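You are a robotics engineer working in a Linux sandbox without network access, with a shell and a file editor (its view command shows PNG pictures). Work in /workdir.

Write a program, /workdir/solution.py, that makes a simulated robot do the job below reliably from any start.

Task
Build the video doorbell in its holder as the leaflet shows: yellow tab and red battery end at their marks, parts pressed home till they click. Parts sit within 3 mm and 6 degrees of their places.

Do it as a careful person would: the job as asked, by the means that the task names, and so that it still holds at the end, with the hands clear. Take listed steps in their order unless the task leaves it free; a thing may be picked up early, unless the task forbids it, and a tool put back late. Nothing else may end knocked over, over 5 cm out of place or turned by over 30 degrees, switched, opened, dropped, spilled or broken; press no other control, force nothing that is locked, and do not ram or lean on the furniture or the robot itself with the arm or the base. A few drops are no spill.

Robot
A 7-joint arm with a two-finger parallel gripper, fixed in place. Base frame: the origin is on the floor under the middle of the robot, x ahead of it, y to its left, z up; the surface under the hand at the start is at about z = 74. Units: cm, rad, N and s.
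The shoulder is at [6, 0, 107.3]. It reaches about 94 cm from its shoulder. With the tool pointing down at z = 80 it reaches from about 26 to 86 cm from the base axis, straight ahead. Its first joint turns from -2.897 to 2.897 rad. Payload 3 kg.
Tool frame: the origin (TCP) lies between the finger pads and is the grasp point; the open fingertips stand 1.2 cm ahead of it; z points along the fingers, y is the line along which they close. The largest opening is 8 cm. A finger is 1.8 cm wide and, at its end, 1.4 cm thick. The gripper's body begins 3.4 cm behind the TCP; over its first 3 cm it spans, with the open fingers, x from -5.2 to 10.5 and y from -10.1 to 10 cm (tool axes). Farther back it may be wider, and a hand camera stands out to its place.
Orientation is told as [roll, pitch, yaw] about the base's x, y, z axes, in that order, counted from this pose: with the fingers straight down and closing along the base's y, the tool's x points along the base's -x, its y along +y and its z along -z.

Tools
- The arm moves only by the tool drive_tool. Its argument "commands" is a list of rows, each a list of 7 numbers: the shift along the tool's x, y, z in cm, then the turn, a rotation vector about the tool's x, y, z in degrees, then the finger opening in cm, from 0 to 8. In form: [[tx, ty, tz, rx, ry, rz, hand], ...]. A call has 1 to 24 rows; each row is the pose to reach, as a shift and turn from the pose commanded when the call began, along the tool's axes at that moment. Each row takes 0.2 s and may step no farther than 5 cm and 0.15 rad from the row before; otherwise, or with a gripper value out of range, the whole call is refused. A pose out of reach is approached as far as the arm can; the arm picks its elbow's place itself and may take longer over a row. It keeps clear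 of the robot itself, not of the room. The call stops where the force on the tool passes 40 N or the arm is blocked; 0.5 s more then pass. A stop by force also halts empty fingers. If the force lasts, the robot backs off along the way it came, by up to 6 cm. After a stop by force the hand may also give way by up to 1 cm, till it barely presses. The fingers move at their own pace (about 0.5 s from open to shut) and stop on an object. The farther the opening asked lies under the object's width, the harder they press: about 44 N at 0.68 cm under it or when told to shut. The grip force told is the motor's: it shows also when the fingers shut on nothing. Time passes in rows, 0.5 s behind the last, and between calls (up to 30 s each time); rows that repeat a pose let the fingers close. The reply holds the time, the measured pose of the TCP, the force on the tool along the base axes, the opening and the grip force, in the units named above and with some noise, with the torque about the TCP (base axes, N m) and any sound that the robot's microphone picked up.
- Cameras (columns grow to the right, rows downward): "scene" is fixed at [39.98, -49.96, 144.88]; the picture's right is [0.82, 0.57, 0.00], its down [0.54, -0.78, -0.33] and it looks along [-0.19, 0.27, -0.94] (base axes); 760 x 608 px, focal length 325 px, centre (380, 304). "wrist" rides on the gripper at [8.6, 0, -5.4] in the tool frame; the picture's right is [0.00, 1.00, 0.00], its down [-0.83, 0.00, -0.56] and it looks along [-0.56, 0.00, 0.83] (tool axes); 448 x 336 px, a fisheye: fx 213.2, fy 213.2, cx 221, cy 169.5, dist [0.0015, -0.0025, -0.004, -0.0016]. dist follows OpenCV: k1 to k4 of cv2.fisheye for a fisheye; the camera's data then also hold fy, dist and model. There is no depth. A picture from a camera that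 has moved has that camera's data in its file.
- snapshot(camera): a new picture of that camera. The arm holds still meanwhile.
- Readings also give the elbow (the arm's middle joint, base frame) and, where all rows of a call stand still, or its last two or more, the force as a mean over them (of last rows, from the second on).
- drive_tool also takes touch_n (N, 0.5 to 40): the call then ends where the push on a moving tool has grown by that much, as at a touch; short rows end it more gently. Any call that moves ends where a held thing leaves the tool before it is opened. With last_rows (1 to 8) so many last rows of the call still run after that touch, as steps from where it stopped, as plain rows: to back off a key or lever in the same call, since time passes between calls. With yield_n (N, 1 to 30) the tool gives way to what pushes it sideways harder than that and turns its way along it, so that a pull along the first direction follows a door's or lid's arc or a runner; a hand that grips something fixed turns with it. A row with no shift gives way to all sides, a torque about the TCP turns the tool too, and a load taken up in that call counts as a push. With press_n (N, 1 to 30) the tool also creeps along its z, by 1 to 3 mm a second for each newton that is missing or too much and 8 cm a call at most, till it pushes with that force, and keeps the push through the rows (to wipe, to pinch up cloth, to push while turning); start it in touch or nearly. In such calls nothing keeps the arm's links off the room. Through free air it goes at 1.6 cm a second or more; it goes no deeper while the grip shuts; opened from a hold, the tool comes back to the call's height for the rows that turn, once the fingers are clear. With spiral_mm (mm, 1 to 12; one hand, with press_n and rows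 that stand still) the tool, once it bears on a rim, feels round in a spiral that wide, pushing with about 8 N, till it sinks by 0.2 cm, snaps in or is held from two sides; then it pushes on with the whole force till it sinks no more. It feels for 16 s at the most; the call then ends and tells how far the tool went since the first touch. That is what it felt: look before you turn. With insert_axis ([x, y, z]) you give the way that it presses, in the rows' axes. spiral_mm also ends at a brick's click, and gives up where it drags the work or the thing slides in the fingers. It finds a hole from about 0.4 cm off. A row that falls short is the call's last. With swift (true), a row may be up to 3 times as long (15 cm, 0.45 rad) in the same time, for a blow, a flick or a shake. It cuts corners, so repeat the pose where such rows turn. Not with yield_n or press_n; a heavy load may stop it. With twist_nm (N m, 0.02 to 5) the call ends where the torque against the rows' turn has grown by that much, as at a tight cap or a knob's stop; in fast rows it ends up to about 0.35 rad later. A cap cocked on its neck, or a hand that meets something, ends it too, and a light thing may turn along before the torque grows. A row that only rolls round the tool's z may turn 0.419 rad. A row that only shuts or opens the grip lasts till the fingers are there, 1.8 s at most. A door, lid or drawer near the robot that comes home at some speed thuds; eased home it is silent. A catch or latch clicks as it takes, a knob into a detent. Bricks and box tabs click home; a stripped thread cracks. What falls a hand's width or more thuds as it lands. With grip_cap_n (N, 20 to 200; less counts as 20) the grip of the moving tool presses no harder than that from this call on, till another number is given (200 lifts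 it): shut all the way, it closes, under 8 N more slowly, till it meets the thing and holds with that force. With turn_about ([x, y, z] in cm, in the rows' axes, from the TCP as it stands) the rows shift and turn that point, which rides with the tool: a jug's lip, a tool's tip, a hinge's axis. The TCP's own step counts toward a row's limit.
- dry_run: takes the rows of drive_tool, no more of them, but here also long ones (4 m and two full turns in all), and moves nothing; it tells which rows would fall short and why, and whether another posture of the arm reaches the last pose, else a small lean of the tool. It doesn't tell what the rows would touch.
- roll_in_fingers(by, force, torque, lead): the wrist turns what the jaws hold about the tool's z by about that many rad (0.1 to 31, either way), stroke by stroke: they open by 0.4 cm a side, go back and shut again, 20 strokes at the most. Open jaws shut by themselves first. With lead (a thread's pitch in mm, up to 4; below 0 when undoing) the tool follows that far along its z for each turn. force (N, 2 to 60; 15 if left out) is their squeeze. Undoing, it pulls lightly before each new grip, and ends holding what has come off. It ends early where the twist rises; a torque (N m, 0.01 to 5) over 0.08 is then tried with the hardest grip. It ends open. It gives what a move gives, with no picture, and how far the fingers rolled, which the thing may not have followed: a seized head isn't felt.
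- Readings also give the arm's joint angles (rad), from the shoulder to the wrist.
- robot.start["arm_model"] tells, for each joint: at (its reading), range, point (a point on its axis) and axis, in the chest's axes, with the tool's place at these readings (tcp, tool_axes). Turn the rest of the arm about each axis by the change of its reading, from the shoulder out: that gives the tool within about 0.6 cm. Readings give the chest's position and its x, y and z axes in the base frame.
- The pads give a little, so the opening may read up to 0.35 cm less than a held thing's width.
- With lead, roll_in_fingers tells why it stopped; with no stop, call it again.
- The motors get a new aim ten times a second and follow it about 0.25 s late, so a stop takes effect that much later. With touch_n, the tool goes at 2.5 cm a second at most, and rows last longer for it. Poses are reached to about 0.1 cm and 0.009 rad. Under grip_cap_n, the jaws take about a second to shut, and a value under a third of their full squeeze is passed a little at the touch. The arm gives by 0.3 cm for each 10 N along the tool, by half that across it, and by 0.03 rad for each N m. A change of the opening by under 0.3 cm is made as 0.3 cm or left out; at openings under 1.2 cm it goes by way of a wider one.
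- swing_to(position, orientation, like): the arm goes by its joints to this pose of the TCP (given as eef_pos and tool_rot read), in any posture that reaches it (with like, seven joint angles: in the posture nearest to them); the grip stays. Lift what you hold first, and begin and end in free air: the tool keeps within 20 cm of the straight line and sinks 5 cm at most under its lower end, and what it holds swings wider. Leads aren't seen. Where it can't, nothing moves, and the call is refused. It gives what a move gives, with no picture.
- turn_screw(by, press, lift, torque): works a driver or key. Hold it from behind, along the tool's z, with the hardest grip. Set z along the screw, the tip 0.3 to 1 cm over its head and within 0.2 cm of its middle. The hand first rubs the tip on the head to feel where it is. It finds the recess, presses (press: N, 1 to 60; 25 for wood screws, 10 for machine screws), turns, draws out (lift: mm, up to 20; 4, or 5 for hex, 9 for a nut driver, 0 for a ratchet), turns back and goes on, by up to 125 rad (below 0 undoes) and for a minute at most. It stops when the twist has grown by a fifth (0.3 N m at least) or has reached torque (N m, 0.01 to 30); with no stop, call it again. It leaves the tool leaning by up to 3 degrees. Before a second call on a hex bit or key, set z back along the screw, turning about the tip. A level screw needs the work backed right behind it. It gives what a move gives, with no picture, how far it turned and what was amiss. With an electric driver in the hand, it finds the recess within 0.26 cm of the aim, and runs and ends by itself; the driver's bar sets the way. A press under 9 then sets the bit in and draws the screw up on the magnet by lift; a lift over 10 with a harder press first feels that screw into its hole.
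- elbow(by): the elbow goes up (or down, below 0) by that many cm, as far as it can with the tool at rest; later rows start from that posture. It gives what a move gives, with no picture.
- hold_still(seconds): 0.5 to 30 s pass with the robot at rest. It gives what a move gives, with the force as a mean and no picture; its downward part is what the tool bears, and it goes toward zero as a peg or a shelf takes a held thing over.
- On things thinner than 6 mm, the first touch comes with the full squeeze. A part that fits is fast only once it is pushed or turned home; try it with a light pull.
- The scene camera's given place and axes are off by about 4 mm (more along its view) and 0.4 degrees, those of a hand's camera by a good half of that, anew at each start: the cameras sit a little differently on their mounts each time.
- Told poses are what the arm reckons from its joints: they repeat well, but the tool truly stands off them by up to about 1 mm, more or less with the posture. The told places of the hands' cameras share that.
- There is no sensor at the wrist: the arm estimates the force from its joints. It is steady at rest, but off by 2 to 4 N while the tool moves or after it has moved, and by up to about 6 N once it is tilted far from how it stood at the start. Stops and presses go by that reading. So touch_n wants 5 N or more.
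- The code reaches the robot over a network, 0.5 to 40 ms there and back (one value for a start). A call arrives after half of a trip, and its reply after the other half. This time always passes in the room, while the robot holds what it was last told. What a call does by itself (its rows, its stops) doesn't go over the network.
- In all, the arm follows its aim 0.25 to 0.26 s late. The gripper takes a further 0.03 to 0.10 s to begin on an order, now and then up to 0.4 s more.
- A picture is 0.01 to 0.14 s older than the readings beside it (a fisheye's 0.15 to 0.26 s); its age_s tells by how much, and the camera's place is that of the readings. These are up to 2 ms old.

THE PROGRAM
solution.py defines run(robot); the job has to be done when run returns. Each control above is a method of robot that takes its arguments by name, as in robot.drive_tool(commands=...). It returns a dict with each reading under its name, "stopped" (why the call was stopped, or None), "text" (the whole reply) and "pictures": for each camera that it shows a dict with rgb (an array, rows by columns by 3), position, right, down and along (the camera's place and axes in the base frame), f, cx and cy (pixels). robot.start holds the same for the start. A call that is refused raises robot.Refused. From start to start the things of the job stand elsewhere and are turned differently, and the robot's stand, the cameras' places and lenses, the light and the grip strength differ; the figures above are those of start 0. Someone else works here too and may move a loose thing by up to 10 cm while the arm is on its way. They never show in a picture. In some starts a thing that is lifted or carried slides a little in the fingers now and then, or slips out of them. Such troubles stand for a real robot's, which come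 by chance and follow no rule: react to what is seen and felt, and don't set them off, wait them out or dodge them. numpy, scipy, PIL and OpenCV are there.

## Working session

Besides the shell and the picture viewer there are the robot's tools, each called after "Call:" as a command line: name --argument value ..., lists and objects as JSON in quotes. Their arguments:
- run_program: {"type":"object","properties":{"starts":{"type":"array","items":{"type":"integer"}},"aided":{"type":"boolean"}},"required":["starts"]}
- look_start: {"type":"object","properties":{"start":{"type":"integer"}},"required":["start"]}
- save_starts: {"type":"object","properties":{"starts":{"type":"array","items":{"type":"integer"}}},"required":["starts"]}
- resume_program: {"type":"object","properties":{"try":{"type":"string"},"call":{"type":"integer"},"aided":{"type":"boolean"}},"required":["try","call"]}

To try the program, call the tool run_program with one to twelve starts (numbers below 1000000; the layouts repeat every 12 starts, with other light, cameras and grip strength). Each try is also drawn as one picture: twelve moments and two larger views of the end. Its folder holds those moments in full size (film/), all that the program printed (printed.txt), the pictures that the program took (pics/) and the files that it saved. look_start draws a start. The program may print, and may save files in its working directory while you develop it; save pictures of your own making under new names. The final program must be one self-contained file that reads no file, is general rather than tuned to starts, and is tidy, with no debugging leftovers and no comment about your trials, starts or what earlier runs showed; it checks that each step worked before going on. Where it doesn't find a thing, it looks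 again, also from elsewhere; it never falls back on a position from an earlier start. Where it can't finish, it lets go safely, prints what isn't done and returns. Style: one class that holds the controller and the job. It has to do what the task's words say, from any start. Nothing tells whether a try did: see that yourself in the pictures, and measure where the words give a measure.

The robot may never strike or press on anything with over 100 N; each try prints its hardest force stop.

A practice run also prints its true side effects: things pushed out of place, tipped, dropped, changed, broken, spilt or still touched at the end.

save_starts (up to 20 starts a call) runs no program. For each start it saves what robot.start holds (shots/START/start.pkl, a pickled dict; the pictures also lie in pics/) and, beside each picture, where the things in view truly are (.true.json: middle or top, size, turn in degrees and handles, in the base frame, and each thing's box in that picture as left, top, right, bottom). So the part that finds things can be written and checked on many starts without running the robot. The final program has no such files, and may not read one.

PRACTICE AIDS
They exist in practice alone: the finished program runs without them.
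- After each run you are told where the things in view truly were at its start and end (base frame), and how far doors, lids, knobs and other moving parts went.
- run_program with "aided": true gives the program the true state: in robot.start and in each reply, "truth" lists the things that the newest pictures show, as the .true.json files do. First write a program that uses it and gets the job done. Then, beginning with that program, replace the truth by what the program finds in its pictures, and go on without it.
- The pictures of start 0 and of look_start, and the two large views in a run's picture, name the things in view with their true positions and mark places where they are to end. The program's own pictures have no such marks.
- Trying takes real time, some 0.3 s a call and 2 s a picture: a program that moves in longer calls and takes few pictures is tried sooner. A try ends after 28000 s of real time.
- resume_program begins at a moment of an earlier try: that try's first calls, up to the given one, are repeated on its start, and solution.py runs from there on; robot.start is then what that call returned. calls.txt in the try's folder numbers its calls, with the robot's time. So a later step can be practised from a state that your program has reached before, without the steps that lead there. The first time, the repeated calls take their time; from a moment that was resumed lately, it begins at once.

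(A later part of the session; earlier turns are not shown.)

```bash
cd /workdir/src; wc -l *; cat a_head.py b_motion.py
```

```text
  275 a_head.py
  130 b_motion.py
  393 c_vision.py
  112 d_search.py
  236 e_job.py
 1146 total
"""Builds the video doorbell in its holder, guided by the wrist camera and by touch.

Units are cm, rad and N.  A pose is a 4 x 4 matrix in the base frame.  The frame of a
thing has its origin in the middle of its underside, with z up; in the finished doorbell
all frames are parallel, and x points from the lens to the button.
"""
import re
from contextlib import suppress
from itertools import product
from types import SimpleNamespace as Record

import cv2
import numpy as np
from scipy.spatial.transform import Rotation

TABLE_Z = 74.0
TRAY_FLOOR, TRAY_RIM = 0.8, 1.7
SHOULDER = np.array([6.0, 0.0, 107.3])
FINGERTIP = 1.2                                 # ahead of the TCP
CARRY_HEIGHT = 5.4                              # over the table, clear of all that lies on it
STIFFNESS = 23.0                                # of the arm, N per cm
BENDING = 0.16                                  # how far a downward push bends the arm outward, per cm of its give
UP = np.array([0.0, 0.0, 1.0])
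TOOL_DOWN = np.diag([-1.0, 1.0, -1.0, 1.0])     # the tool's axes at roll = pitch = yaw = 0

# Colours as (log G, log R/G, log B/G) relative to the lit table: name, middle and spread.
TRAY_TONE = (-0.2, 0.57, 0.1)
COLOURS = [
    ("ground", (-0.08, 0.0, 0.0), (0.2, 0.03, 0.04)),
    ("ground", (-0.7, -0.02, 0.02), (0.3, 0.035, 0.04)),
    ("tray", TRAY_TONE, (0.22, 0.06, 0.04)),
    ("tray", (-0.9, 0.57, 0.11), (0.4, 0.1, 0.06)),
    ("blend", (-0.1, 0.27, 0.09), (0.3, 0.12, 0.06)),
    ("dark", (-1.1, -0.07, 0.17), (0.4, 0.07, 0.06)),
    ("dark", (-1.5, 0.2, 0.18), (0.35, 0.13, 0.04)),
    ("pale", (0.3, -0.07, 0.16), (0.3, 0.04, 0.045)),
    ("green", (-0.45, -0.44, -0.15), (0.25, 0.17, 0.1)),
    ("blue", (-0.25, -0.3, 0.6), (0.3, 0.2, 0.12)),
    ("teal", (-0.15, -0.4, 0.22), (0.35, 0.1, 0.05)),
    ("red", (-0.72, 0.95, 0.09), (0.22, 0.12, 0.09)),
    ("yellow", (0.05, 0.16, -0.24), (0.2, 0.05, 0.08)),
    ("yellow", (-0.2, 0.08, -0.65), (0.4, 0.08, 0.22)),
]
HUES, MEANS, SPREADS = (np.array(column) for column in zip(*COLOURS))
# How much a pixel of some colour speaks for a surface; colours not named count as -1, a blend as 0.
SURFACES = {
    "nothing": dict.fromkeys(HUES, 0),
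    "vague": dict.fromkeys(HUES, 0),            # not even its border can be relied on
    "unknown": dict.fromkeys(HUES, 0),
    "around": {"ground": 0, "tray": 0, "red": -0.3},
    "shade": {"ground": 0.5, "tray": 0.5, "red": 0, "dark": -0.3},
    "mirror": {"pale": 0.3, "ground": 0, "tray": 0, "red": 0, "dark": -0.2},
    "tray": {"tray": 1, "red": 0.7, "dark": 0, "pale": 0, "green": 0, "blue": 0, "teal": 0},
    "dark": {"dark": 1, "green": 0, "pale": -0.5},
    "glass": {"dark": 1, "teal": 0.7, "green": 0.3, "pale": 0},
    "pale": {"pale": 1, "dark": -0.5},
    "green": {"green": 1, "dark": 0, "yellow": 0, "teal": 0, "pale": -0.1},
    "blue": {"blue": 1, "pale": 0, "teal": 0},
    "teal": {"teal": 1, "dark": 0, "pale": 0},
    "bore": {"teal": 0.7, "dark": 0.3, "ground": 0, "tray": 0, "red": 0, "green": 0, "pale": 0},
    "red": {"red": 1, "tray": -0.2},
    "yellow": {"yellow": 2, "green": -0.5},
    "print": {"pale": 1, "dark": 0.3, "green": 0.3, "blue": 0.3, "teal": 0.3},
}
LABELS = list(SURFACES)
VAGUE, AROUND, SOLID = (LABELS.index(name) for name in ("vague", "around", "tray"))
VOTES = np.float32([[{"blend": 0, **votes}.get(hue, -1) for votes in SURFACES.values()] for hue in HUES])


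def frame(shift=(0, 0, 0), turn=(0, 0, 0)):
    """The pose with this origin and this rotation vector."""
    pose = np.eye(4)
    pose[:3, :3] = cv2.Rodrigues(np.array(turn, float))[0]
    pose[:3, 3] = shift
    return pose


def carry(pose, points):
    """Points given in a frame, told in the frame's parent."""
    return np.asarray(points) @ pose[:3, :3].T + pose[:3, 3]


def unit(vectors):
    return vectors / np.maximum(np.linalg.norm(vectors, axis=-1, keepdims=True), 1e-9)


def wrap(angle):
    return (angle + np.pi) % (2 * np.pi) - np.pi


def heading(angle):
    return np.array([np.cos(angle), np.sin(angle), 0.0])


def azimuth(place):
    return np.arctan2(place[1] - SHOULDER[1], place[0] - SHOULDER[0])


def tilt(pose):
    """The angle between a frame's z and the vertical."""
    return np.arccos(np.clip(pose[2, 2], -1, 1))


def tool_pose(place, yaw, lean=(0, 0, 0)):
    """The tool pointing down, turned about the vertical and then leant by a level rotation vector."""
    return frame(place, lean) @ frame(turn=yaw * UP) @ TOOL_DOWN


def lattice(*ranges, step):
    """Points that fill a box."""
    ticks = [np.linspace(low, high, int(np.ceil((high - low) / step)) + 1) for low, high in ranges]
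    return np.stack(np.meshgrid(*ticks), axis=-1).reshape(-1, 3)


def block(half, heights, side, top=None, at=(0, 0), corner=0.05, hole=None):
    """An upright prism on a circle or a rounded rectangle.

    `hole` is (wall thickness, height of its floor).
    """
    if np.isscalar(half):
        half, corner = (half, half), half
    core = (np.array(half) - corner) * [[1, 1], [-1, 1], [-1, -1], [1, -1]]
    step = max(0.25, max(half) / 20)
    points, normals = [], []
    for k in range(4):
        start, end = core[k], core[(k + 1) % 4]
        arc = np.linspace(0, np.pi / 2, int(np.ceil(corner * np.pi / 2 / step)), endpoint=False)
        line = np.linspace(start, end, int(np.ceil(np.linalg.norm(end - start) / step)), endpoint=False)
        angles = k * np.pi / 2 + np.r_[arc, np.full(len(line), np.pi / 2)]
        normals.append(np.c_[np.cos(angles), np.sin(angles)])
        points.append(np.r_[np.tile(start, (len(arc), 1)), line] + corner * normals[-1] + at)
    points, normals = np.vstack(points), np.vstack(normals)
    if hole:
        wall, floor = hole
        hole = block(np.subtract(half, wall), (floor, heights[1]), side, top, at, max(corner - wall, 0.05))
    return Record(rims=np.array([np.c_[points, np.full(len(points), z)] for z in heights]),
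                  normals=np.c_[normals, np.zeros(len(normals))], half=np.array(half), corner=corner,
                  at=np.array(at), heights=heights, hole=hole,
                  side=LABELS.index(side), top=LABELS.index(top or side))


# The things as blocks, from the bottom up.
SHAPES = {
    "holder": [
        block((9.1, 4.01), (0, 0.83), "unknown", "pale", corner=0.2),
        block((7.54, 3.25), (0.88, 1.58), "unknown", "yellow", corner=1.99),
        block((6.94, 2.65), (1.58, 1.63), "glass", corner=1.4),
        block(0.15, (2.03, 2.04), "yellow", at=(-2.5, 1.4)),
        block(0.15, (2.03, 2.04), "yellow", at=(2.7, 1.4))],
    "tray": [
        block((11.6, 9.1), (-0.01, TRAY_FLOOR), "tray"),
        block((12.5, 10), (0, TRAY_RIM), "tray", hole=(0.9, TRAY_FLOOR))],
    "leaflet foot": [
        block((25, 5.5), (-0.02, -0.01), "around", at=(0, 4)),
        block((21, 4.7), (-0.01, 0), "print", at=(0, 4.8)),
        block((27, 1), (0, 0.01), "vague", at=(0, 10))],
    "leaflet": [
        block((21.1, 15.5), (-17, 0), "print", at=(0, 15))],
    "snag": [
        block((0.9, 0.7), (-0.5, 0), "unknown")],
    "board": [
        block((6.09, 1.91), (0, 0.18), "green", corner=0.73),
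        block((0.81, 0.44), (0.18, 0.19), "red", at=(-0.6, 1.3)),
        block(1.59, (0.2, 0.58), "dark", at=(-4.2, 0)),
        block(1.3, (0.58, 0.59), "vague", at=(-4.2, 0)),
        block((1.73, 1.9), (0.2, 0.63), "vague", at=(-0.6, 0), hole=(0.18, 0.2)),
        block((0.8, 1.47), (0.2, 0.75), "vague", at=(1.9, -0.33), hole=(0.18, 0.2)),
        block(0.45, (0.2, 1.32), "pale", at=(4.2, 0))],
    "module": [
        block(1.27, (0, 0.88), "green", "dark"),
        block((0.15, 0.31), (0.72, 0.89), "yellow", at=(-1.16, -0.44), corner=0.1),
        block((0.69, 1.06), (0.9, 1.92), "dark", corner=0.69),
        block(0.46, (1.92, 1.93), "glass", at=(0, 0.39))],
    "battery": [
        block((1.43, 1.17), (0, 1.67), "blue", at=(0, -0.42)),
        block((1.43, 0.42), (0, 1.67), "red", at=(0, 1.17))],
    "speaker": [
        block((0.54, 1.11), (0, 1.58), "mirror", "pale"),
        block((0.38, 0.92), (1.62, 1.63), "dark", corner=0.38)],
    "button": [
        block(1.02, (0, 1.89), "mirror", "pale")],
    "light ring": [
        block(1.43, (0, 1.92), "teal"),
        block(1.32, (1.92, 2.43), "teal"),
        block(1.13, (2.43, 2.44), "bore")],
    "seal": [
        block(1.3, (-0.02, -0.01), "shade"),
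        block(1.58, (0, 1.63), "dark", hole=(0.22, 0))],
    "cover": [
        block((6.79, 2.49), (0, 2.39), "mirror", "pale", corner=1.2),
        block(1.92, (2.42, 2.43), "dark", at=(-4.2, 0)),
        block(1.38, (2.42, 2.43), "unknown", at=(-4.2, 0)),
        block(1.36, (2.36, 2.37), "unknown", at=(4.2, 0))],
    "bezel": [
        block(1.66, (0.35, 1.08), "dark", "glass")],
}
# The colour by which a thing is spotted, and the turn after which it looks the same (0 if round).
LOOKS = {
    "holder": ("yellow", np.pi), "tray": ("tray", np.pi), "board": ("green", 2 * np.pi),
    "module": ("dark", 2 * np.pi), "battery": ("blue", 2 * np.pi), "speaker": ("dark", np.pi),
    "button": ("pale", 0), "light ring": ("teal", 0), "seal": ("dark", 0),
    "cover": ("pale", 2 * np.pi), "bezel": ("dark", 0),
}

# The ways in which a small part may lie, as rotation vectors.
POSTURES = np.pi * np.array([(0, 0, 0), (0.15, 0, 0), (0.5, 0, 0), (-0.5, 0, 0), (0, 0.5, 0), (0, -0.5, 0)])
LEAFLET_SLOPE = np.radians(60)


def grip(across, width, at, depth, leeway=0.0):
    """A hold on a part: the closing direction (None for any), the width met, a point between the pads
    that the fingertips pass by `depth`, and how far that point may shift along the gripped faces."""
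    return Record(across=across, width=width, at=np.array(at, float), depth=depth, leeway=leeway)


def fitting(seat, rim, lodged, clicks, *grips):
    """How a part goes in: its seat in the holder's frame, the height at which it lands if it misses the
    way in, and the height under which it has found it. Only the first grip leaves room for the fingers."""
    return Record(seat=np.array(seat, float), rim=rim, lodged=lodged, clicks=clicks, grips=grips)


# The parts in the leaflet's order.
X, Y = 0.0, np.pi / 2
PARTS = {
    "board": fitting((0, 0, 1.5), 2.1, 2.0, False, grip(Y, 3.6, (-0.6, 0, 0.5), 0.25, 1.3),
                     grip(None, 0.8, (4.2, 0, 1.0), 0.4), grip(None, 3.1, (-4.2, 0, 0.4), 0.1)),
    "module": fitting((-4.2, 0, 1.7), 2.1, 1.95, True, grip(X, 1.35, (0, 0, 1.65), 0.3, 0.3),
                      grip(Y, 2.1, (0, 0, 1.65), 0.3), grip(None, 2.5, (0, 0, 0.6), 0.35)),
    "battery": fitting((-0.58, 0.02, 1.7), 2.2, 1.98, True, grip(Y, 3.15, (0, 0, 1.35), 0.55, 0.9),
                       grip(X, 2.85, (0, 0, 1.35), 0.55, 1.0)),
    "speaker": fitting((1.92, -0.3, 1.7), 2.3, 1.98, False, grip(Y, 2.2, (0.2, 0, 1.3), 0.5),
                       grip(X, 1.1, (0, 0, 1.3), 0.5, 0.7)),
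    "button": fitting((4.2, 0, 2.4), 2.85, 2.68, True, grip(None, 2.05, (0, 0, 1.5), 0.7)),
    "light ring": fitting((4.2, 0, 1.7), 4.3, 1.95, False, grip(None, 2.8, (0, 0, 1.6), 0.4)),
    "seal": fitting((-4.2, 0, 2.1), 3.6, 3.0, False, grip(None, 0.35, (0, 1.4, 1.35), 0.3)),
    "cover": fitting((0, 0, 1.7), 4.3, 1.98, True, grip(Y, 4.95, (0, 0, 2.0), 1.0, 4.5)),
    "bezel": fitting((-4.2, 0, 3.85), 4.2, 4.08, True, grip(None, 3.25, (0, 0, 0.8), 0.3)),
}
# How a grasp may depart from a grip: the widest range of each departure and its cost per unit.
DEPARTURES = {
    "turn": (np.pi, 0), "pitch": (np.pi, 2), "twist": (0.6, 3), "roll": (0.25, 4), "along": (1, 0.7),
    "aside": (0.5, 2), "off": (0.35, 1), "shallower": (0.9, 1.2), "wider": (0.35, 0.5),
}
RANGES, COSTS = np.array(list(DEPARTURES.values())).T

# A finger's sections along the tool: z, half width along x, inner and outer y from the pad.
FINGER = [(1.25, 0.95, -0.05, 1.45), (-0.9, 1.0, -0.05, 1.6), (-2.2, 1.1, 1.0, 3.0), (-3.6, 1.2, 0.3, 3.0)]
FINGER_POINTS = np.vstack([lattice((-0.9, 0.9), (0, 1.4), (0, FINGERTIP), step=0.62),
                           lattice((-1, 1), (0.5, 2.6), (-2.4, -1.4), step=1.1)])
# The hand, the camera, the box opposite it and the flange.
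BODY_POINTS = np.vstack([lattice((-2.6, 2.6), (-10.1, 10.1), (-3.4, -3.4), step=1.8),
                         *(block((2.8, 10.1), (-9.5, -6.5), "pale", corner=1).rims[:, ::3]),
                         lattice((6.6, 10.6), (-2, 2), (-8.4, -4.4), step=2),
                         lattice((-5.3, -5.3), (-2.5, 2.5), (-9, -5), step=1.7),
                         lattice((9.5, 9.5), (-2, 2), (-16, -12), step=2),
                         *(block(5, (-18, -12), "pale").rims[:, ::8])])


class Doorbell:
    """Drives the arm, finds the things in its pictures and fits the parts one by one."""

    def __init__(self, robot):
        self.robot = robot
        self.reading = robot.start
        self.tool = self.measured()             # the pose last commanded
        self.hand = 8.0                         # the opening last commanded
        self.clicked = False
        self.random = np.random.default_rng(0)
        self.cast = None                        # the table's hue in this light
        self.mount = None                       # the wrist camera's pose on the tool
        self.poses = {}
        self.trays = []
        self.snags = []                         # unseen things that a fingertip met
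        self.loose = list(PARTS)
        self.held = None

    # ------------------------------------------------------------------ moving

    def measured(self):
        turn = Rotation.from_euler("xyz", self.reading["tool_rot"]).as_rotvec()
        return frame(self.reading["eef_pos"], turn) @ TOOL_DOWN

    @staticmethod
    def yaw_and_lean(pose):
        """The inverse of tool_pose, with the yaw that the last joint reaches without passing its stop."""
        axis = np.cross(-UP, pose[:3, 2])
        lean = unit(axis) * np.arctan2(np.linalg.norm(axis), -pose[2, 2])
        level = frame(turn=-lean) @ pose @ TOOL_DOWN
        middle = azimuth(pose[:3, 3]) + np.pi / 4
        return middle + wrap(np.arctan2(level[1, 0], level[0, 0]) - middle), lean

    def line(self, start, end, step):
        """Poses from one to another, at most `step` cm and one row's turn apart."""
        (yaw0, lean0), (yaw1, lean1) = self.yaw_and_lean(start), self.yaw_and_lean(end)
        shift, turn = end[:3, 3] - start[:3, 3], abs(yaw1 - yaw0) + np.linalg.norm(lean1 - lean0)
        count = int(np.ceil(max(1, np.linalg.norm(shift) / step, turn / 0.14)))
        return [tool_pose(start[:3, 3] + t * shift, yaw0 + t * (yaw1 - yaw0), lean0 + t * (lean1 - lean0))
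                for t in np.arange(1, count + 1) / count]

    def drive(self, poses, **options):
        """Runs through poses and tells whether the last was reached. Raises if a held part is lost."""
        for first in range(0, len(poses), 24):
            rows = np.linalg.inv(self.tool) @ poses[first:first + 24]
            turns = Rotation.from_matrix(rows[:, :3, :3]).as_rotvec(degrees=True)
            self.reading = self.robot.drive_tool(
                commands=np.c_[rows[:, :3, 3], turns, np.full(len(rows), self.hand)].tolist(), **options)
            self.tool = self.tool @ rows[-1]
            for sound in re.findall("snap|click|pop", str(self.reading.get("heard"))):
                self.clicked = sound != "pop"
            stopped = bool(self.reading["stopped"]) or any(key.startswith("out of reach") for key in self.reading)
            if stopped:
                break
        error = np.linalg.inv(self.tool) @ self.measured()
        share = 1.0 if stopped or np.linalg.norm(error[:3, 3]) > 0.12 else 0.5
        self.tool = self.tool @ frame(share * error[:3, 3], share * Rotation.from_matrix(error[:3, :3]).as_rotvec())
        if self.held and self.reading["opening"] < 0.4 * self.held.width:
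            name, self.held = self.held.name, None
            self.poses[name] = frame((*self.tool[:2, 3], TABLE_Z))
            raise RuntimeError(f"the {name} slipped out of the fingers")
        return not stopped

    def move(self, goal, step=3.0, **options):
        return self.drive(self.line(self.tool, goal, step) + [goal] * 2, **options)

    def stay(self, rows, **options):
        return self.drive([self.tool] * rows, **options)

    def rise(self, distance, step=2.0):
        self.move(frame(distance * UP) @ self.tool, step)

    def travel(self, goal):
        """Goes to a pose over the things on the table, drawing back on the way where the leaflet is near."""
        inward = -heading(azimuth(self.poses.get("holder", goal)[:3, 3]))
        room = min(1.0, self.clearance([self.tool]), self.clearance([goal])) - 0.1
        routes = []
        for detour in (0, 4, 8, 14):
            aside = frame(detour * (inward + 0.3 * UP))
            corners = [self.tool, aside @ self.tool, aside @ goal, goal] if detour else [self.tool, goal]
            routes.append([pose for start, end in zip(corners, corners[1:])
                           for pose in self.line(start, end, 3.0 if self.held else 4.6)])
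            if self.clearance(routes[-1]) >= room:
                break
        if not self.drive(max(routes, key=self.clearance) + [goal] * 2):
            raise RuntimeError("the arm was stopped on its way")

    # ------------------------------------------------------------------ room for the hand

    @staticmethod
    def distance(shape, points):
        """How far points, given in a shape's frame, are from it; below 0 inside."""
        def outline(part):
            off = np.abs(points[..., :2] - part.at) - part.half + part.corner
            return np.linalg.norm(np.maximum(off, 0), axis=-1) + np.minimum(off.max(-1), 0) - part.corner

        distances = []
        for part in shape:
            across = np.maximum(outline(part), -outline(part.hole)) if part.hole else outline(part)
            above = np.maximum(part.heights[0] - points[..., 2], points[..., 2] - part.heights[1])
            distances.append(np.hypot(np.maximum(across, 0), np.maximum(above, 0))
                             + np.minimum(np.maximum(across, above), 0))
        return np.min(distances, axis=0)

    def room_at(self, points, far=2.0):
        """The distance from each point to the nearest thing on the table, up to `far`."""
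        things = [*self.poses.items(), *product(["tray"], self.trays), *product(["snag"], self.snags)]
        room = np.full(points.shape[:-1], far)
        for name, pose in things:
            corners = carry(pose, self.corners(name))
            near = points[..., 2] < corners[:, 2].max() + far
            near[near] = ((points[near] > corners.min(0) - far) & (points[near] < corners.max(0) + far)).all(1)
            room[near] = np.minimum(room[near], self.distance(SHAPES[name], carry(np.linalg.inv(pose), points[near])))
        return room

    def rooms(self, poses, openings):
        """The room that the hand and what it holds have in each pose; the body counts as larger."""
        poses = np.array(poses)
        own = [BODY_POINTS, FINGER_POINTS, FINGER_POINTS * [1, -1, 1]]
        if self.held:
            own.append(carry(self.held.pose, self.corners(self.held.name)[::5]))
        sides = np.concatenate([np.full(len(points), side) for points, side in zip(own, (0, 0.5, -0.5, 0))])
        own = np.vstack(own) + np.multiply.outer(np.multiply.outer(openings, sides), (0, 1, 0))
        points = own @ poses[:, :3, :3].transpose(0, 2, 1) + poses[:, None, :3, 3]
        room = np.minimum(self.room_at(points), points[..., 2] - TABLE_Z + 0.1)
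        room[:, :len(BODY_POINTS)] -= 0.4
        return room.min(1)

    def clearance(self, poses, opening=None):
        return self.rooms(poses, self.reading["opening"] if opening is None else opening).min()

    @staticmethod
    def corners(name):
        return np.vstack([part.rims.reshape(-1, 3) for part in SHAPES[name]])

    @staticmethod
    def wrist(pose):
        """The place where the forearm ends."""
        flange = carry(pose, (0, 0, -21))
        outward = flange - SHOULDER
        return flange - 8.8 * unit(outward - pose[:3, 2] * (outward @ pose[:3, 2]))

    def strain(self, pose):
        """0 for a pose that the arm takes with ease, 1 and more for one that it cannot take."""
        stretch = np.linalg.norm(self.wrist(pose) - SHOULDER)
        twist = abs(self.yaw_and_lean(pose)[0] - azimuth(pose[:3, 3]) - np.pi / 4)
        return max(0, (stretch - 69.5) / 1.7, (twist - 2.3) / 0.4)
```

```bash
cd /workdir/src; cat c_vision.py
```

```text
    # ------------------------------------------------------------------ pictures

    def develop(self, picture, tool, opening):
        """A wrist picture with its colours told relative to the table and to the local light."""
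        rgb = picture["rgb"].astype(np.float32)
        logs = np.log(cv2.GaussianBlur(rgb, (0, 0), 0.7) + 8)
        tones = np.dstack([logs[..., 1], logs[..., 0] - logs[..., 1], logs[..., 2] - logs[..., 1]])
        if self.mount is None:
            axes = Rotation.from_matrix(np.c_[picture["right"], picture["down"], picture["along"]])
            self.mount = np.linalg.inv(tool) @ frame(picture["position"], axes.as_rotvec())
        view = Record(tool=tool, opening=opening, dist=picture["dist"],
                      focus=np.array([picture["f"], picture["fy"]]), middle=np.array([picture["cx"], picture["cy"]]),
                      rgb=cv2.GaussianBlur(rgb, (0, 0), 0.6))
        view.usable = self.unhidden(view, rgb.shape[:2])
        if self.cast is None:
            self.cast = self.table_cast(tones[view.usable > 0])
        tones[..., 1:] -= self.cast
        light = tones[..., 0] + 0.12 * (tones[..., 1] > 0.3)
        ground = view.usable * ((np.linalg.norm(tones[..., 1:], axis=2) < 0.06)
                                | (np.linalg.norm(tones[..., 1:] - TRAY_TONE[1:], axis=2) < 0.08))
        level = np.median(light[ground > 0]) if ground.any() else np.median(light)
        for _ in range(2):
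            weight = ground * (light > level - 0.35) + np.float32(1e-3) * (ground == 0)
            sums = cv2.resize(np.dstack([weight * np.where(ground, light, level), weight]).astype(np.float32),
                              None, fx=0.25, fy=0.25, interpolation=cv2.INTER_AREA)
            sums = cv2.resize(cv2.GaussianBlur(sums, (0, 0), 6), light.shape[::-1])
            level = sums[..., 0] / sums[..., 1]
        tones[..., 0] -= level
        view.tones = tones
        return view

    @staticmethod
    def table_cast(tones):
        """The commonest hue among those that a khaki table can have."""
        counts, reds, blues = np.histogram2d(tones[:, 1], tones[:, 2], (np.arange(-0.1, 0.25, 0.01),
                                                                        np.arange(-0.4, -0.06, 0.01)))
        i, j = np.unravel_index(cv2.GaussianBlur(counts, (0, 0), 1.5).argmax(), counts.shape)
        near = np.linalg.norm(tones[:, 1:] - [reds[i], blues[j]], axis=1) < 0.05
        return np.median(tones[near, 1:], axis=0)

    def unhidden(self, view, size):
        """1 where the picture shows the room, 0 on the gripper and outside the fisheye's circle."""
        mask = np.zeros(size, np.uint8)
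        cv2.circle(mask, tuple(int(x) for x in view.middle), int(1.07 * view.focus[0]), 1, -1)
        for sign in (-1, 1):
            for sections in (FINGER[:2], FINGER[1:3], FINGER[2:]):
                corners = [(sx * x, sign * (view.opening / 2 + y), z) for z, x, *ys in sections
                           for y in ys for sx in (-1, 1)]
                pixels = self.project(view, carry(view.tool, corners)).astype(np.int32)
                cv2.fillConvexPoly(mask, cv2.convexHull(pixels), 0)
        edge = self.project(view, carry(view.tool, [(3.3, y, -3.3) for y in np.linspace(-12, 12, 13)]))
        cv2.fillPoly(mask, [np.r_[edge, [[size[1], size[0]], [0, size[0]]]].astype(np.int32)], 0)
        return mask.astype(np.float32)

    def eye(self, view):
        return (view.tool @ self.mount)[:3, 3]

    def project(self, view, points, mount=None):
        """The pixels at which points of the base frame appear."""
        camera = view.tool @ (self.mount if mount is None else mount)
        local = (points - camera[:3, 3]) @ camera[:3, :3]
        off_axis = np.maximum(np.hypot(local[..., 0], local[..., 1]), 1e-9)
        angle = np.arctan2(off_axis, local[..., 2])
        radius = angle * np.polyval([*view.dist[::-1], 1], np.minimum(angle, 1.3) ** 2)
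        return view.middle + view.focus * local[..., :2] * (radius / off_axis)[..., None]

    @staticmethod
    def sample(image, pixels, interpolation=cv2.INTER_LINEAR):
        return cv2.remap(image, pixels.astype(np.float32), None, interpolation)

    def grid(self, view, middle, reach, scale):
        """The pixels of a level square grid with `scale` cells a cm; its rows follow y."""
        ticks = np.arange(-int(reach * scale), int(reach * scale) + 1) / scale
        return self.project(view, middle + np.dstack(np.meshgrid(ticks, ticks, [0.0])))

    def colours(self, view, middle, reach, scale):
        """The share of each colour in the cells of a grid, 0 where they are hidden."""
        pixels = self.grid(view, middle, reach, scale)
        tones = self.sample(view.tones, pixels)
        distances = tones ** 2 @ SPREADS.T ** -2 - 2 * tones @ (MEANS / SPREADS ** 2).T + ((MEANS / SPREADS) ** 2).sum(1)
        shares = (1 + distances / 6) ** -4.5 / SPREADS.prod(1) ** 0.5
        return np.float32(shares / shares.sum(2, keepdims=True)) * self.sample(view.usable, pixels)[..., None]

    # ------------------------------------------------------------------ shapes in pictures

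    @staticmethod
    def flatten(points, eye, middle, cells, scale):
        """Where points fall on a level grid around `middle`, seen from `eye`."""
        stretch = (eye[2] - middle[2]) / np.maximum(eye[2] - points[..., 2:], 1.0)
        return (eye[:2] + (points[..., :2] - eye[:2]) * stretch - middle[:2]) * scale + cells

    def paint(self, shape, pose, eye, middle, reach, scale):
        """The surface labels that a thing in this pose casts on a grid."""
        cells = int(reach * scale)
        labels = np.zeros((2 * cells + 1, 2 * cells + 1), np.uint8)
        local_eye = carry(np.linalg.inv(pose), eye)

        def fill(outline, label):
            cv2.fillConvexPoly(labels, np.int32(outline * 16), label, shift=4)

        def rims(part):
            return self.flatten(carry(pose, part.rims), eye, middle, cells, scale).astype(np.float32)

        for part in sorted(shape, key=lambda b: (-abs(local_eye[2] - b.heights[0]), -np.hypot(*(local_eye[:2] - b.at)))):
            low, high = rims(part)
            beneath = labels.copy() if part.hole else None
            fill(cv2.convexHull(np.r_[low, high]), part.side)
            if local_eye[2] > part.heights[1]:
                fill(high, part.top)
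            if part.hole and not part.heights[0] < local_eye[2] < part.heights[1]:
                low, high = (cv2.convexHull(rim) for rim in rims(part.hole))
                area, floor = cv2.intersectConvexConvex(low, high)
                if area > 1:
                    gap = cv2.fillConvexPoly(np.zeros_like(labels), np.int32(floor * 16), 1, shift=4)
                    np.copyto(labels, beneath, where=gap > 0)
        width = 2 * int(np.ceil(0.35 * scale)) + 1
        grown = cv2.dilate(np.uint8(labels > 0), cv2.getStructuringElement(cv2.MORPH_ELLIPSE, (width, width)))
        labels[(grown > 0) & (labels == 0)] = AROUND
        return labels

    @staticmethod
    def span(shape):
        """The middle of a shape in its own frame, and the reach of a grid that holds its picture."""
        points = np.vstack([part.rims.reshape(-1, 3) for part in shape])
        height = points[:, 2].max()
        return np.array([0, 0, height / 2]), 1.08 * np.hypot(points[:, 0], points[:, 1]).max() + 0.8 * height + 0.4

    def match(self, shape, views, poses, slack, scale, tilting=False, first=AROUND):
        """The pose, shifted level by up to `slack`, that the colours favour, and how well it agrees (up to 1).

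        Only the surfaces from the label `first` on have a say.
        """
        core, reach = self.span(shape)
        middle = carry(poses[0], core)
        margin = int(slack * scale)
        wide = (int(reach * scale) + margin + 0.5) / scale
        shares = [self.colours(view, middle, wide, scale) for view in views]
        votes = [np.ascontiguousarray((share @ VOTES).transpose(2, 0, 1)) for share in shares]

        def rate(pose):
            total, masks = np.zeros((2 * margin + 1, 2 * margin + 1), np.float32), []
            for view, vote in zip(views, votes):
                labels = self.paint(shape, pose, self.eye(view), middle, reach, scale)
                masks.append(labels >= SOLID)
                for label in np.flatnonzero(np.bincount(labels.ravel())[first:]) + first:
                    total += cv2.matchTemplate(vote[label], np.float32(labels == label), cv2.TM_CCORR)
            _, score, _, cell = cv2.minMaxLoc(total)
            return score, pose, cell, masks

        best = max(map(rate, poses), key=lambda rated: rated[0])
        radius = reach - 1.6 * core[2]
        for step in (0.6, 0.3, 0.15) if tilting else ():
            for _ in range(4):
                pose, angle = best[1], min(step / radius, step / 2)
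                changes = [frame((0, 0, sign * step)) @ pose for sign in (-1, 1)]
                changes += [pose @ frame(core, turn) @ frame(-core) for turn in angle * np.r_[np.eye(3), -np.eye(3)]]
                best = max([best, *map(rate, changes)], key=lambda rated: rated[0])
                if best[1] is pose:
                    break
        score, pose, (i, j), masks = best
        seen = sum(share[j:j + len(mask), i:i + len(mask)][mask].sum() for share, mask in zip(shares, masks))
        whole = np.mean([mask.sum() for mask in masks])
        return Record(pose=frame(((i - margin) / scale, (j - margin) / scale, 0)) @ pose,
                      agreement=score / max(seen, 0.6 * whole, 1))

    def borders(self, shape, pose, view):
        """Points and tangents (own frame) of the colour borders that a view should show, and the colour steps."""
        eye = self.eye(view)
        local_eye = carry(np.linalg.inv(pose), eye)
        points, tangents, owners = [], [], []
        for part, sign in [(part, 1) for part in shape] + [(part.hole, -1) for part in shape if part.hole]:
            facing = sign * ((local_eye - part.rims[0]) * part.normals).sum(1) > 0
            along = np.cross([0, 0, 1.0], part.normals)
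            tall = np.ptp(part.heights) > 0.1
            pieces = [(part.rims[0], along, (facing & tall) | (local_eye[2] < part.heights[0])),
                      (part.rims[1], along, facing | (local_eye[2] > part.heights[1]))]
            if np.ptp(part.heights) > 0.5 and sign > 0:
                pieces += [(part.rims[0] + share * (part.rims[1] - part.rims[0]), 0 * along + [0, 0, 1],
                            facing != np.roll(facing, 1)) for share in (0.2, 0.4, 0.6, 0.8)]
            for rim, tangent, visible in pieces:
                points.append(rim[visible])
                tangents.append(tangent[visible])
                owners.append(np.tile([part.side, part.top], (visible.sum(), 1)))
        points, tangents, owners = np.vstack(points), np.vstack(tangents), np.vstack(owners)

        core, reach = self.span(shape)
        middle, scale = carry(pose, core), min(24, 210 / reach)
        labels = self.paint(shape, pose, eye, middle, reach, scale)
        cells, ahead = (self.flatten(carry(pose, x), eye, middle, len(labels) // 2, scale)
                        for x in (points, points + 0.01 * tangents))
        across = unit(ahead - cells)[:, ::-1] * [1, -1]
        sides = np.stack([self.sample(labels, (cells + sign * 1.8 * across)[None], cv2.INTER_NEAREST)[0]
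                          for sign in (1, -1)], axis=1)
        keep = ((sides[:, 0] != sides[:, 1]) & (sides.max(1) >= SOLID) & (sides != VAGUE).all(1)
                & (sides[:, :, None] == owners[:, None]).any((1, 2)))

        pixels = self.grid(view, middle, reach, scale / 3)
        labels = cv2.resize(labels, pixels.shape[:2], interpolation=cv2.INTER_NEAREST_EXACT)
        rgb, usable = self.sample(view.rgb, pixels), self.sample(view.usable, pixels) > 0.99
        tints = np.full((len(LABELS), 3), np.nan)
        for label in np.unique(labels[usable & (labels >= SOLID)]):
            tints[label] = np.median(rgb[usable & (labels == label)], axis=0)
        return points[keep], tangents[keep], tints[sides[keep]]

    def trace(self, shape, pose, view, radius):
        """Finds a shape's borders within `radius` pixels: own points, pixels found, normals and weights."""
        points, tangents, tints = self.borders(shape, pose, view)
        pixels = self.project(view, carry(pose, points))
        along = unit(self.project(view, carry(pose, points + 0.01 * tangents)) - pixels)
        normals = along[:, ::-1] * [1, -1]
        steps = np.arange(-radius - 1.5, radius + 1.6, 0.5)
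        lines = pixels[:, None] + steps[:, None] * normals[:, None]
        shown = self.sample(view.usable, lines).min(1) > 0.99 if len(points) else []
        if not np.any(shown):
            return np.zeros((0, 3)), np.zeros((0, 2)), np.zeros((0, 2)), np.zeros(0)
        points, pixels, along, normals, lines, tints = (x[shown] for x in (points, pixels, along, normals, lines, tints))
        profiles = np.mean([self.sample(view.rgb, lines + side * along[:, None], cv2.INTER_CUBIC)
                            for side in (-1, 0, 1)], axis=0)
        tints = np.where(np.isnan(tints), profiles[:, [0, -1]], tints)
        change = tints[:, 1] - tints[:, 0]
        slopes = np.einsum("nsc,nc->ns", profiles[:, 2:] - profiles[:, :-2], unit(change))
        inner = slopes[:, 1:-1]
        peaks = inner * (inner >= slopes[:, 2:]) * (inner >= slopes[:, :-2]) * np.exp(-0.5 * (steps[2:-2] / radius) ** 2)
        rows, k = np.arange(len(points)), peaks.argmax(1)
        before, top, after = slopes[rows, k], slopes[rows, k + 1], slopes[rows, k + 2]
        offsets = steps[k + 2] + 0.25 * np.clip((before - after) / np.minimum(before - 2 * top + after, -1e-6), -1, 1)
        weights = (peaks.max(1) > 0) * np.clip((top - 1.5) / 10, 0, 1)
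        return points, pixels + offsets[:, None] * normals, normals, weights

    def refine(self, shape, views, pose, spread, radii=(3, 2, 1.5, 1.5), calibrate=False):
        """Fits a pose, and if asked the camera's mount, to the borders in the views.

        `spread` tells how far the given pose may be off along and about its own axes.
        Returns the pose and the share of the borders that were found where it puts them.
        """
        spread = np.r_[spread, [0.3] * 3 + [0.01] * 3] if calibrate else np.array(spread)
        state, mount = np.zeros(len(spread)), self.mount

        def unpack(x):
            return pose @ frame(x[:3], x[3:6]), mount @ frame(x[6:9], x[9:]) if calibrate else mount

        def misses(x):
            trial, trial_mount = unpack(x)
            return np.concatenate([((self.project(view, carry(trial, points), trial_mount) - found) * normals).sum(1)
                                   for view, (points, found, normals, _) in zip(views, traces)])

        for radius in radii:
            traces = [self.trace(shape, unpack(state)[0], view, radius) for view in views]
            trust = np.concatenate([trace[3] for trace in traces])
            miss = misses(state)
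            slope = np.column_stack([(misses(state + 1e-4 * axis) - miss) / 1e-4 for axis in np.eye(len(state))])
            for _ in range(4):
                weights = trust / (1 + (miss / (0.3 * radius)) ** 2)
                step = np.linalg.solve(slope.T * weights @ slope + np.diag(spread ** -2.0),
                                       -slope.T @ (weights * miss) - state / spread ** 2)
                state, miss = state + step, miss + slope @ step
            self.mount = unpack(state)[1]
        return unpack(state)[0], np.sum((trust > 0) & (np.abs(miss) < 1)) / max(len(miss), 10)

    # ------------------------------------------------------------------ finding things

    def sharpness(self, view, points):
        """How well a view shows these places of the table: best from close by and from straight above."""
        rays = self.eye(view) - points
        return rays[..., 2] ** 4 / (rays ** 2).sum(-1) ** 3

    def mosaic(self, views, middle, reach, scale=3):
        """The colours around a place, each cell mainly from the view that shows it best."""
        middle = np.array([middle[0], middle[1], TABLE_Z + 1.5])
        ticks = np.arange(-int(reach * scale), int(reach * scale) + 1) / scale
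        places = middle + np.dstack(np.meshgrid(ticks, ticks, [0.0]))
        total = sum(self.colours(view, middle, reach, scale) * self.sharpness(view, places)[..., None] ** 3
                    for view in views)
        shares = np.float32(total / np.maximum(total.sum(2, keepdims=True), 1e-30))
        shares = {hue: shares[..., HUES == hue].sum(2) for hue in HUES}
        bare = cv2.erode(np.uint8(shares["ground"] + shares["tray"] + shares["blend"] > 0.5), np.ones((3, 3)))
        table = np.zeros_like(bare)
        if bare.any():
            outline = max(cv2.findContours(bare, cv2.RETR_EXTERNAL, cv2.CHAIN_APPROX_SIMPLE)[0], key=cv2.contourArea)
            cv2.fillConvexPoly(table, cv2.convexHull(outline), 1)
        away = np.linalg.norm((places - SHOULDER)[..., :2], axis=2)
        table = (cv2.erode(table, np.ones((2 * scale + 1, 2 * scale + 1))) > 0) & (away > 33) & (away < 92)
        return Record(views=views, places=places, scale=scale, shares=shares, table=table)

    def spots(self, name, mosaic):
        """The places where a thing's colour gathers on the bare table, the likeliest first."""
        size = np.prod(SHAPES[name][0].half) ** 0.5 * mosaic.scale
        gathered = cv2.GaussianBlur(mosaic.shares[LOOKS[name][0]], (0, 0), 0.8 * size)
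        ground = cv2.GaussianBlur(mosaic.shares["ground"] + mosaic.shares["tray"], (0, 0), 1.3 * size + 3)
        highest = cv2.dilate(gathered, np.ones((4 * mosaic.scale + 1, 4 * mosaic.scale + 1)))
        peaks = (gathered == highest) & (gathered > 0.03) & mosaic.table
        return mosaic.places[peaks][np.argsort(-(gathered * ground)[peaks])]

    def best_views(self, views, place, count):
        """The views that show a place best."""
        patch = place + np.dstack(np.meshgrid([-1.5, 0, 1.5], [-1.5, 0, 1.5], [0.0]))
        worth = [self.sharpness(view, place) * self.sample(view.usable, self.project(view, patch)).mean() ** 4
                 for view in views]
        return [views[k] for k in np.argsort(worth)[::-1][:count] if worth[k] >= 0.1 * max(worth)]

    def without(self, views, names):
        """The same views with these things blanked out."""
        copies = []
        for view in views:
            usable = view.usable.copy()
            for name in set(names) & set(self.poses):
                for part in SHAPES[name]:
                    for rim in np.linspace(*part.rims, 4):
                        points = np.maximum(carry(self.poses[name], rim), (-np.inf, -np.inf, TABLE_Z))
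                        pixels = np.int32(self.project(view, points))
                        cv2.fillPoly(usable, [pixels], 0)
                        cv2.polylines(usable, [pixels], True, 0, 4)
            copies.append(Record(**{**vars(view), "usable": usable}))
        return copies

    def recognise(self, name, views, place, posture=(0, 0, 0), tilting=False):
        """The best match of a thing near a place, lying in a posture on the table or in a tray."""
        shape, posture = SHAPES[name], frame(turn=posture)
        core, reach = self.span(shape)
        full = LOOKS[name][1] if abs(posture[2, 2]) > 0.99 else 2 * np.pi
        height = -carry(posture, self.corners(name) - core)[:, 2].min()
        poses = [frame((place[0], place[1], TABLE_Z + level + height), yaw * UP) @ posture @ frame(-core)
                 for level in ((0, TRAY_FLOOR) if reach < 6 else (TRAY_FLOOR * (reach < 11),))
                 for yaw in np.linspace(0, full, max(1, int(full * reach)), endpoint=False)]
        return self.match(shape, views, poses, 0.5 + 0.35 * reach, min(10, 36 / reach), tilting)

    def middle(self, name, pose=None):
        return carry(self.poses[name] if pose is None else pose, self.span(SHAPES[name])[0])

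    def sightings(self, name, mosaic, count):
        """A thing's level fits at the likeliest spots of a mosaic, the best first, with scores of up to 2."""
        found = []
        for place in self.spots(name, mosaic)[:count]:
            views = self.best_views(mosaic.views, place, 2)
            match = self.recognise(name, views, place)
            if match.agreement > -0.3:
                pose, support = self.refine(SHAPES[name], views, match.pose, (1, 1, 0.3, 0.003, 0.003, 0.1), (4, 2, 1.5))
                found.append(Record(name=name, pose=pose, score=match.agreement + support))
        return sorted(found, key=lambda sighting: -sighting.score)

    def note_furniture(self, views):
        """Notes where the trays and the leaflet stand around the holder."""
        holder = self.poses["holder"]
        self.trays = []
        for tray in self.sightings("tray", self.mosaic(views, holder[:3, 3], 55, 2), 4):
            if tray.score > 1 and all(np.linalg.norm((tray.pose - other)[:3, 3]) > 15 for other in self.trays):
                self.trays.append(tray.pose)
        if holder[:3, 1] @ (holder[:3, 3] - SHOULDER) < 0:
            holder = holder @ frame(turn=np.pi * UP)
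        shape, foot, slope = SHAPES["leaflet foot"], holder @ frame((0, 18, 0.3)), frame(turn=(LEAFLET_SLOPE, 0, 0))
        match = self.match(shape, views[1:4], [foot @ frame(turn=yaw * UP) @ slope for yaw in np.arange(-0.4, 0.41, 0.03)],
                           18, 2)
        if match.agreement > 0.2:
            fits = [self.refine(shape, views, match.pose @ frame((side, 0, 0)), (1, 0.5, 0.5, 0.003, 0.03, 0.03),
                                (6, 4, 3, 2)) for side in (-3, -1.5, 0, 1.5, 3)]
            self.poses["leaflet"] = max(fits, key=lambda fit: fit[1])[0]

    def note_parts(self, views, middle, reach, least):
        """Notes the loose parts around a place, each at the spot that suits it best, and returns their names."""
        noted = []
        for group in (["board", "cover"], [name for name in PARTS if name not in ("board", "cover")]):
            group = [name for name in group if name in self.loose]
            known = [name for name in self.poses if name not in self.loose or name in noted]
            mosaic = self.mosaic(self.without(views, known), middle, reach)
            found = [sighting for name in group for sighting in self.sightings(name, mosaic, 10 if reach > 20 else 4)]
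            for sighting in sorted(found, key=lambda sighting: -sighting.score):
                name, place = sighting.name, self.middle(sighting.name, sighting.pose)
                if (sighting.score > least and name not in noted
                        and all(np.linalg.norm(self.middle(other) - place) > 2 for other in noted)):
                    noted.append(name)
                    self.poses[name] = sighting.pose
        return noted

    def fit(self, name, views, pose, level):
        """A part's pose fitted from a rough one, with a score of about 2 at the most."""
        shape, freedom = SHAPES[name], 0.003 if level else 0.2
        if level:
            core = self.span(shape)[0]
            pose = frame(carry(pose, core) - core, np.arctan2(pose[1, 0], pose[0, 0]) * UP)
        pose, support = self.refine(shape, views, pose, (0.5, 0.5, 0.5, freedom, freedom, 0.2), (4, 3, 2, 1.5, 1.5))
        agreement = self.match(shape, views, [pose], 0, min(16, 100 / self.span(shape)[1])).agreement
        rests = level and np.abs(pose[2, 3] - TABLE_Z - np.array([0, TRAY_FLOOR, TRAY_RIM])).min() < 0.22
        return Record(pose=pose, level=rests, score=support + agreement + 0.2 * rests)

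    def measure(self, name, views, place):
        """The best fit of a part near a place, whether it stands, leans or has toppled."""
        fits = [self.fit(name, views, self.recognise(name, views, place).pose, level=True)]
        for posture in POSTURES[:1] if name in ("board", "cover") else POSTURES:
            fits.append(self.fit(name, views, self.recognise(name, views, place, posture, True).pose, level=False))
            if tilt(fits[-1].pose) < 0.03:
                fits.append(self.fit(name, views, fits[-1].pose, level=True))
        return max(fits, key=lambda fit: fit.score)
```

```bash
cd /workdir/src; cat d_search.py
```

```text
    # ------------------------------------------------------------------ looking around

    def look(self, goal=None):
        if goal is not None:
            self.travel(goal)
        picture = self.robot.snapshot(camera="wrist")["pictures"]["wrist"]
        return self.develop(picture, self.measured(), self.reading["opening"])

    def find_holder(self):
        """Turns the camera on the spot till it sees the holder."""
        place = self.tool[:3, 3].copy()
        for turn in (None, 0, 0.8, -0.8, 1.6, -1.6):
            self.cast = None
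            view = self.look(None if turn is None else tool_pose(place, azimuth(place) + turn))
            found = self.sightings("holder", self.mosaic([view], place, 75, 2), 4)
            if found and found[0].score > 0.65:
                self.poses["holder"] = found[0].pose
                return
        raise RuntimeError("the holder is not in sight")

    def survey(self, stagger=0.0):
        """Views of the whole work place, from two arcs around the robot."""
        holder = self.poses["holder"][:3, 3]
        away = np.linalg.norm((holder - SHOULDER)[:2])
        views = []
        for radius, arcs in ((away - 21, (-37, -18, 0, 18, 37)), (min(away, 68), (43, 22, 0, -22, -43))):
            for arc in arcs:
                angle = azimuth(holder) + (arc - stagger * np.sign(arc)) / radius
                place = SHOULDER + (radius - stagger / 2) * heading(angle)
                views.append(self.look(tool_pose((*place[:2], TABLE_Z + 22), angle)))
        return views

    def calibrate(self):
        """Looks at the holder from all sides, for its exact pose and for the camera's true place on the hand."""
        shape, holder = SHAPES["holder"], self.poses["holder"]
        outward = azimuth(holder[:3, 3])
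        outward += wrap(2 * (np.arctan2(holder[1, 1], holder[0, 1]) - outward)) / 2
        views = []
        for quarter, height, ahead in ((-1, 8, 0), (-1, 15, 3), (0, 15, 2), (0, 7, 0), (1, 8, 0), (1, 15, 3), (2, 9, 0)):
            yaw = outward + quarter * np.pi / 2
            views.append(self.look(tool_pose(holder[:3, 3] + height * UP + ahead * heading(yaw), yaw)))
        holder, support = self.refine(shape, views, holder, (1, 1, 0.003, 0.003, 0.003, 0.1),
                                      (8, 6, 4, 3, 2, 1.5, 1.5), calibrate=True)
        if support < 0.5:
            raise RuntimeError("the holder could not be measured")
        pins = self.match(shape[-2:], views, [holder, holder @ frame(turn=np.pi * UP)], 0, 20)
        self.poses["holder"] = pins.pose

    def take_stock(self):
        """Finds the holder and all that lies around it."""
        self.find_holder()
        holder = self.poses["holder"][:3, 3]
        outward = azimuth(holder)
        self.cast = None
        view = self.look(tool_pose(holder + 24 * UP - 5 * heading(outward), outward))
        found = self.sightings("holder", self.mosaic([view], holder, 25), 2)
        if not found or found[0].score < 1:
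            raise RuntimeError("the holder is not in sight")
        self.poses["holder"] = frame((*found[0].pose[:2, 3], TABLE_Z)) @ frame(-found[0].pose[:3, 3]) @ found[0].pose
        views = self.survey()
        self.note_furniture(views)
        self.calibrate()
        self.note_furniture(views)
        self.note_parts(views, holder, 55, 0.7)

    def viewpoint(self, place, side):
        """A pose that shows a place from close by and from one side."""
        outward = azimuth(place)
        for back in range(20):
            pose = tool_pose((*place[:2], TABLE_Z + 10.5 + back / 2), outward)
            pose[:3, 3] += (2 - back) * heading(outward) + side * heading(outward + np.pi / 2)
            if self.strain(pose) < 0.7 and self.clearance([pose], 8) > 1:
                break
        return pose

    def inspect(self, name, place):
        """Looks for a part around a place and notes its pose. Returns the fit with its views, or None."""
        for _ in range(3):
            self.hand = 8.0
            nearer = np.sign(azimuth(self.tool[:3, 3]) - azimuth(place)) or 1
            views = [self.look(self.viewpoint(place, side * nearer)) for side in (6, -6)]
            noted = self.note_parts(views, place, 14, 1.0)
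            views = self.without(views, [other for other in self.poses
                                         if other != name and (other in noted or other not in self.loose)])
            spots = [self.middle(name)] if name in noted else self.spots(name, self.mosaic(views, place, 14))[:3]
            best = max((self.measure(name, views, spot) for spot in spots), key=lambda fit: fit.score, default=None)
            if not best or best.score < 0.9:
                return None
            self.poses[name], best.views = best.pose, views
            if np.linalg.norm((self.middle(name) - place)[:2]) < 3:
                return best
            place = self.middle(name)
        return None

    def locate(self, name):
        """Finds a part: where it was last seen, else wherever new surveys hint at it."""
        found = name in self.poses and self.inspect(name, self.middle(name))
        for stagger in (0, 8):
            if found:
                break
            self.poses.pop(name, None)
            views, holder = self.survey(stagger), self.poses["holder"][:3, 3]
            self.note_furniture(views)
            noted = self.note_parts(views, holder, 55, 0.7)
            leads = [self.middle(name)] if name in noted else []
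            claimed = [other for other in self.poses if other != name and (other in noted or other not in self.loose)]
            leads += list(self.spots(name, self.mosaic(self.without(views, claimed), holder, 55))[:4])
            found = next(filter(None, (self.inspect(name, place) for place in leads)), None)
        if not found:
            raise RuntimeError(f"the {name} is not in sight")
        return found
```

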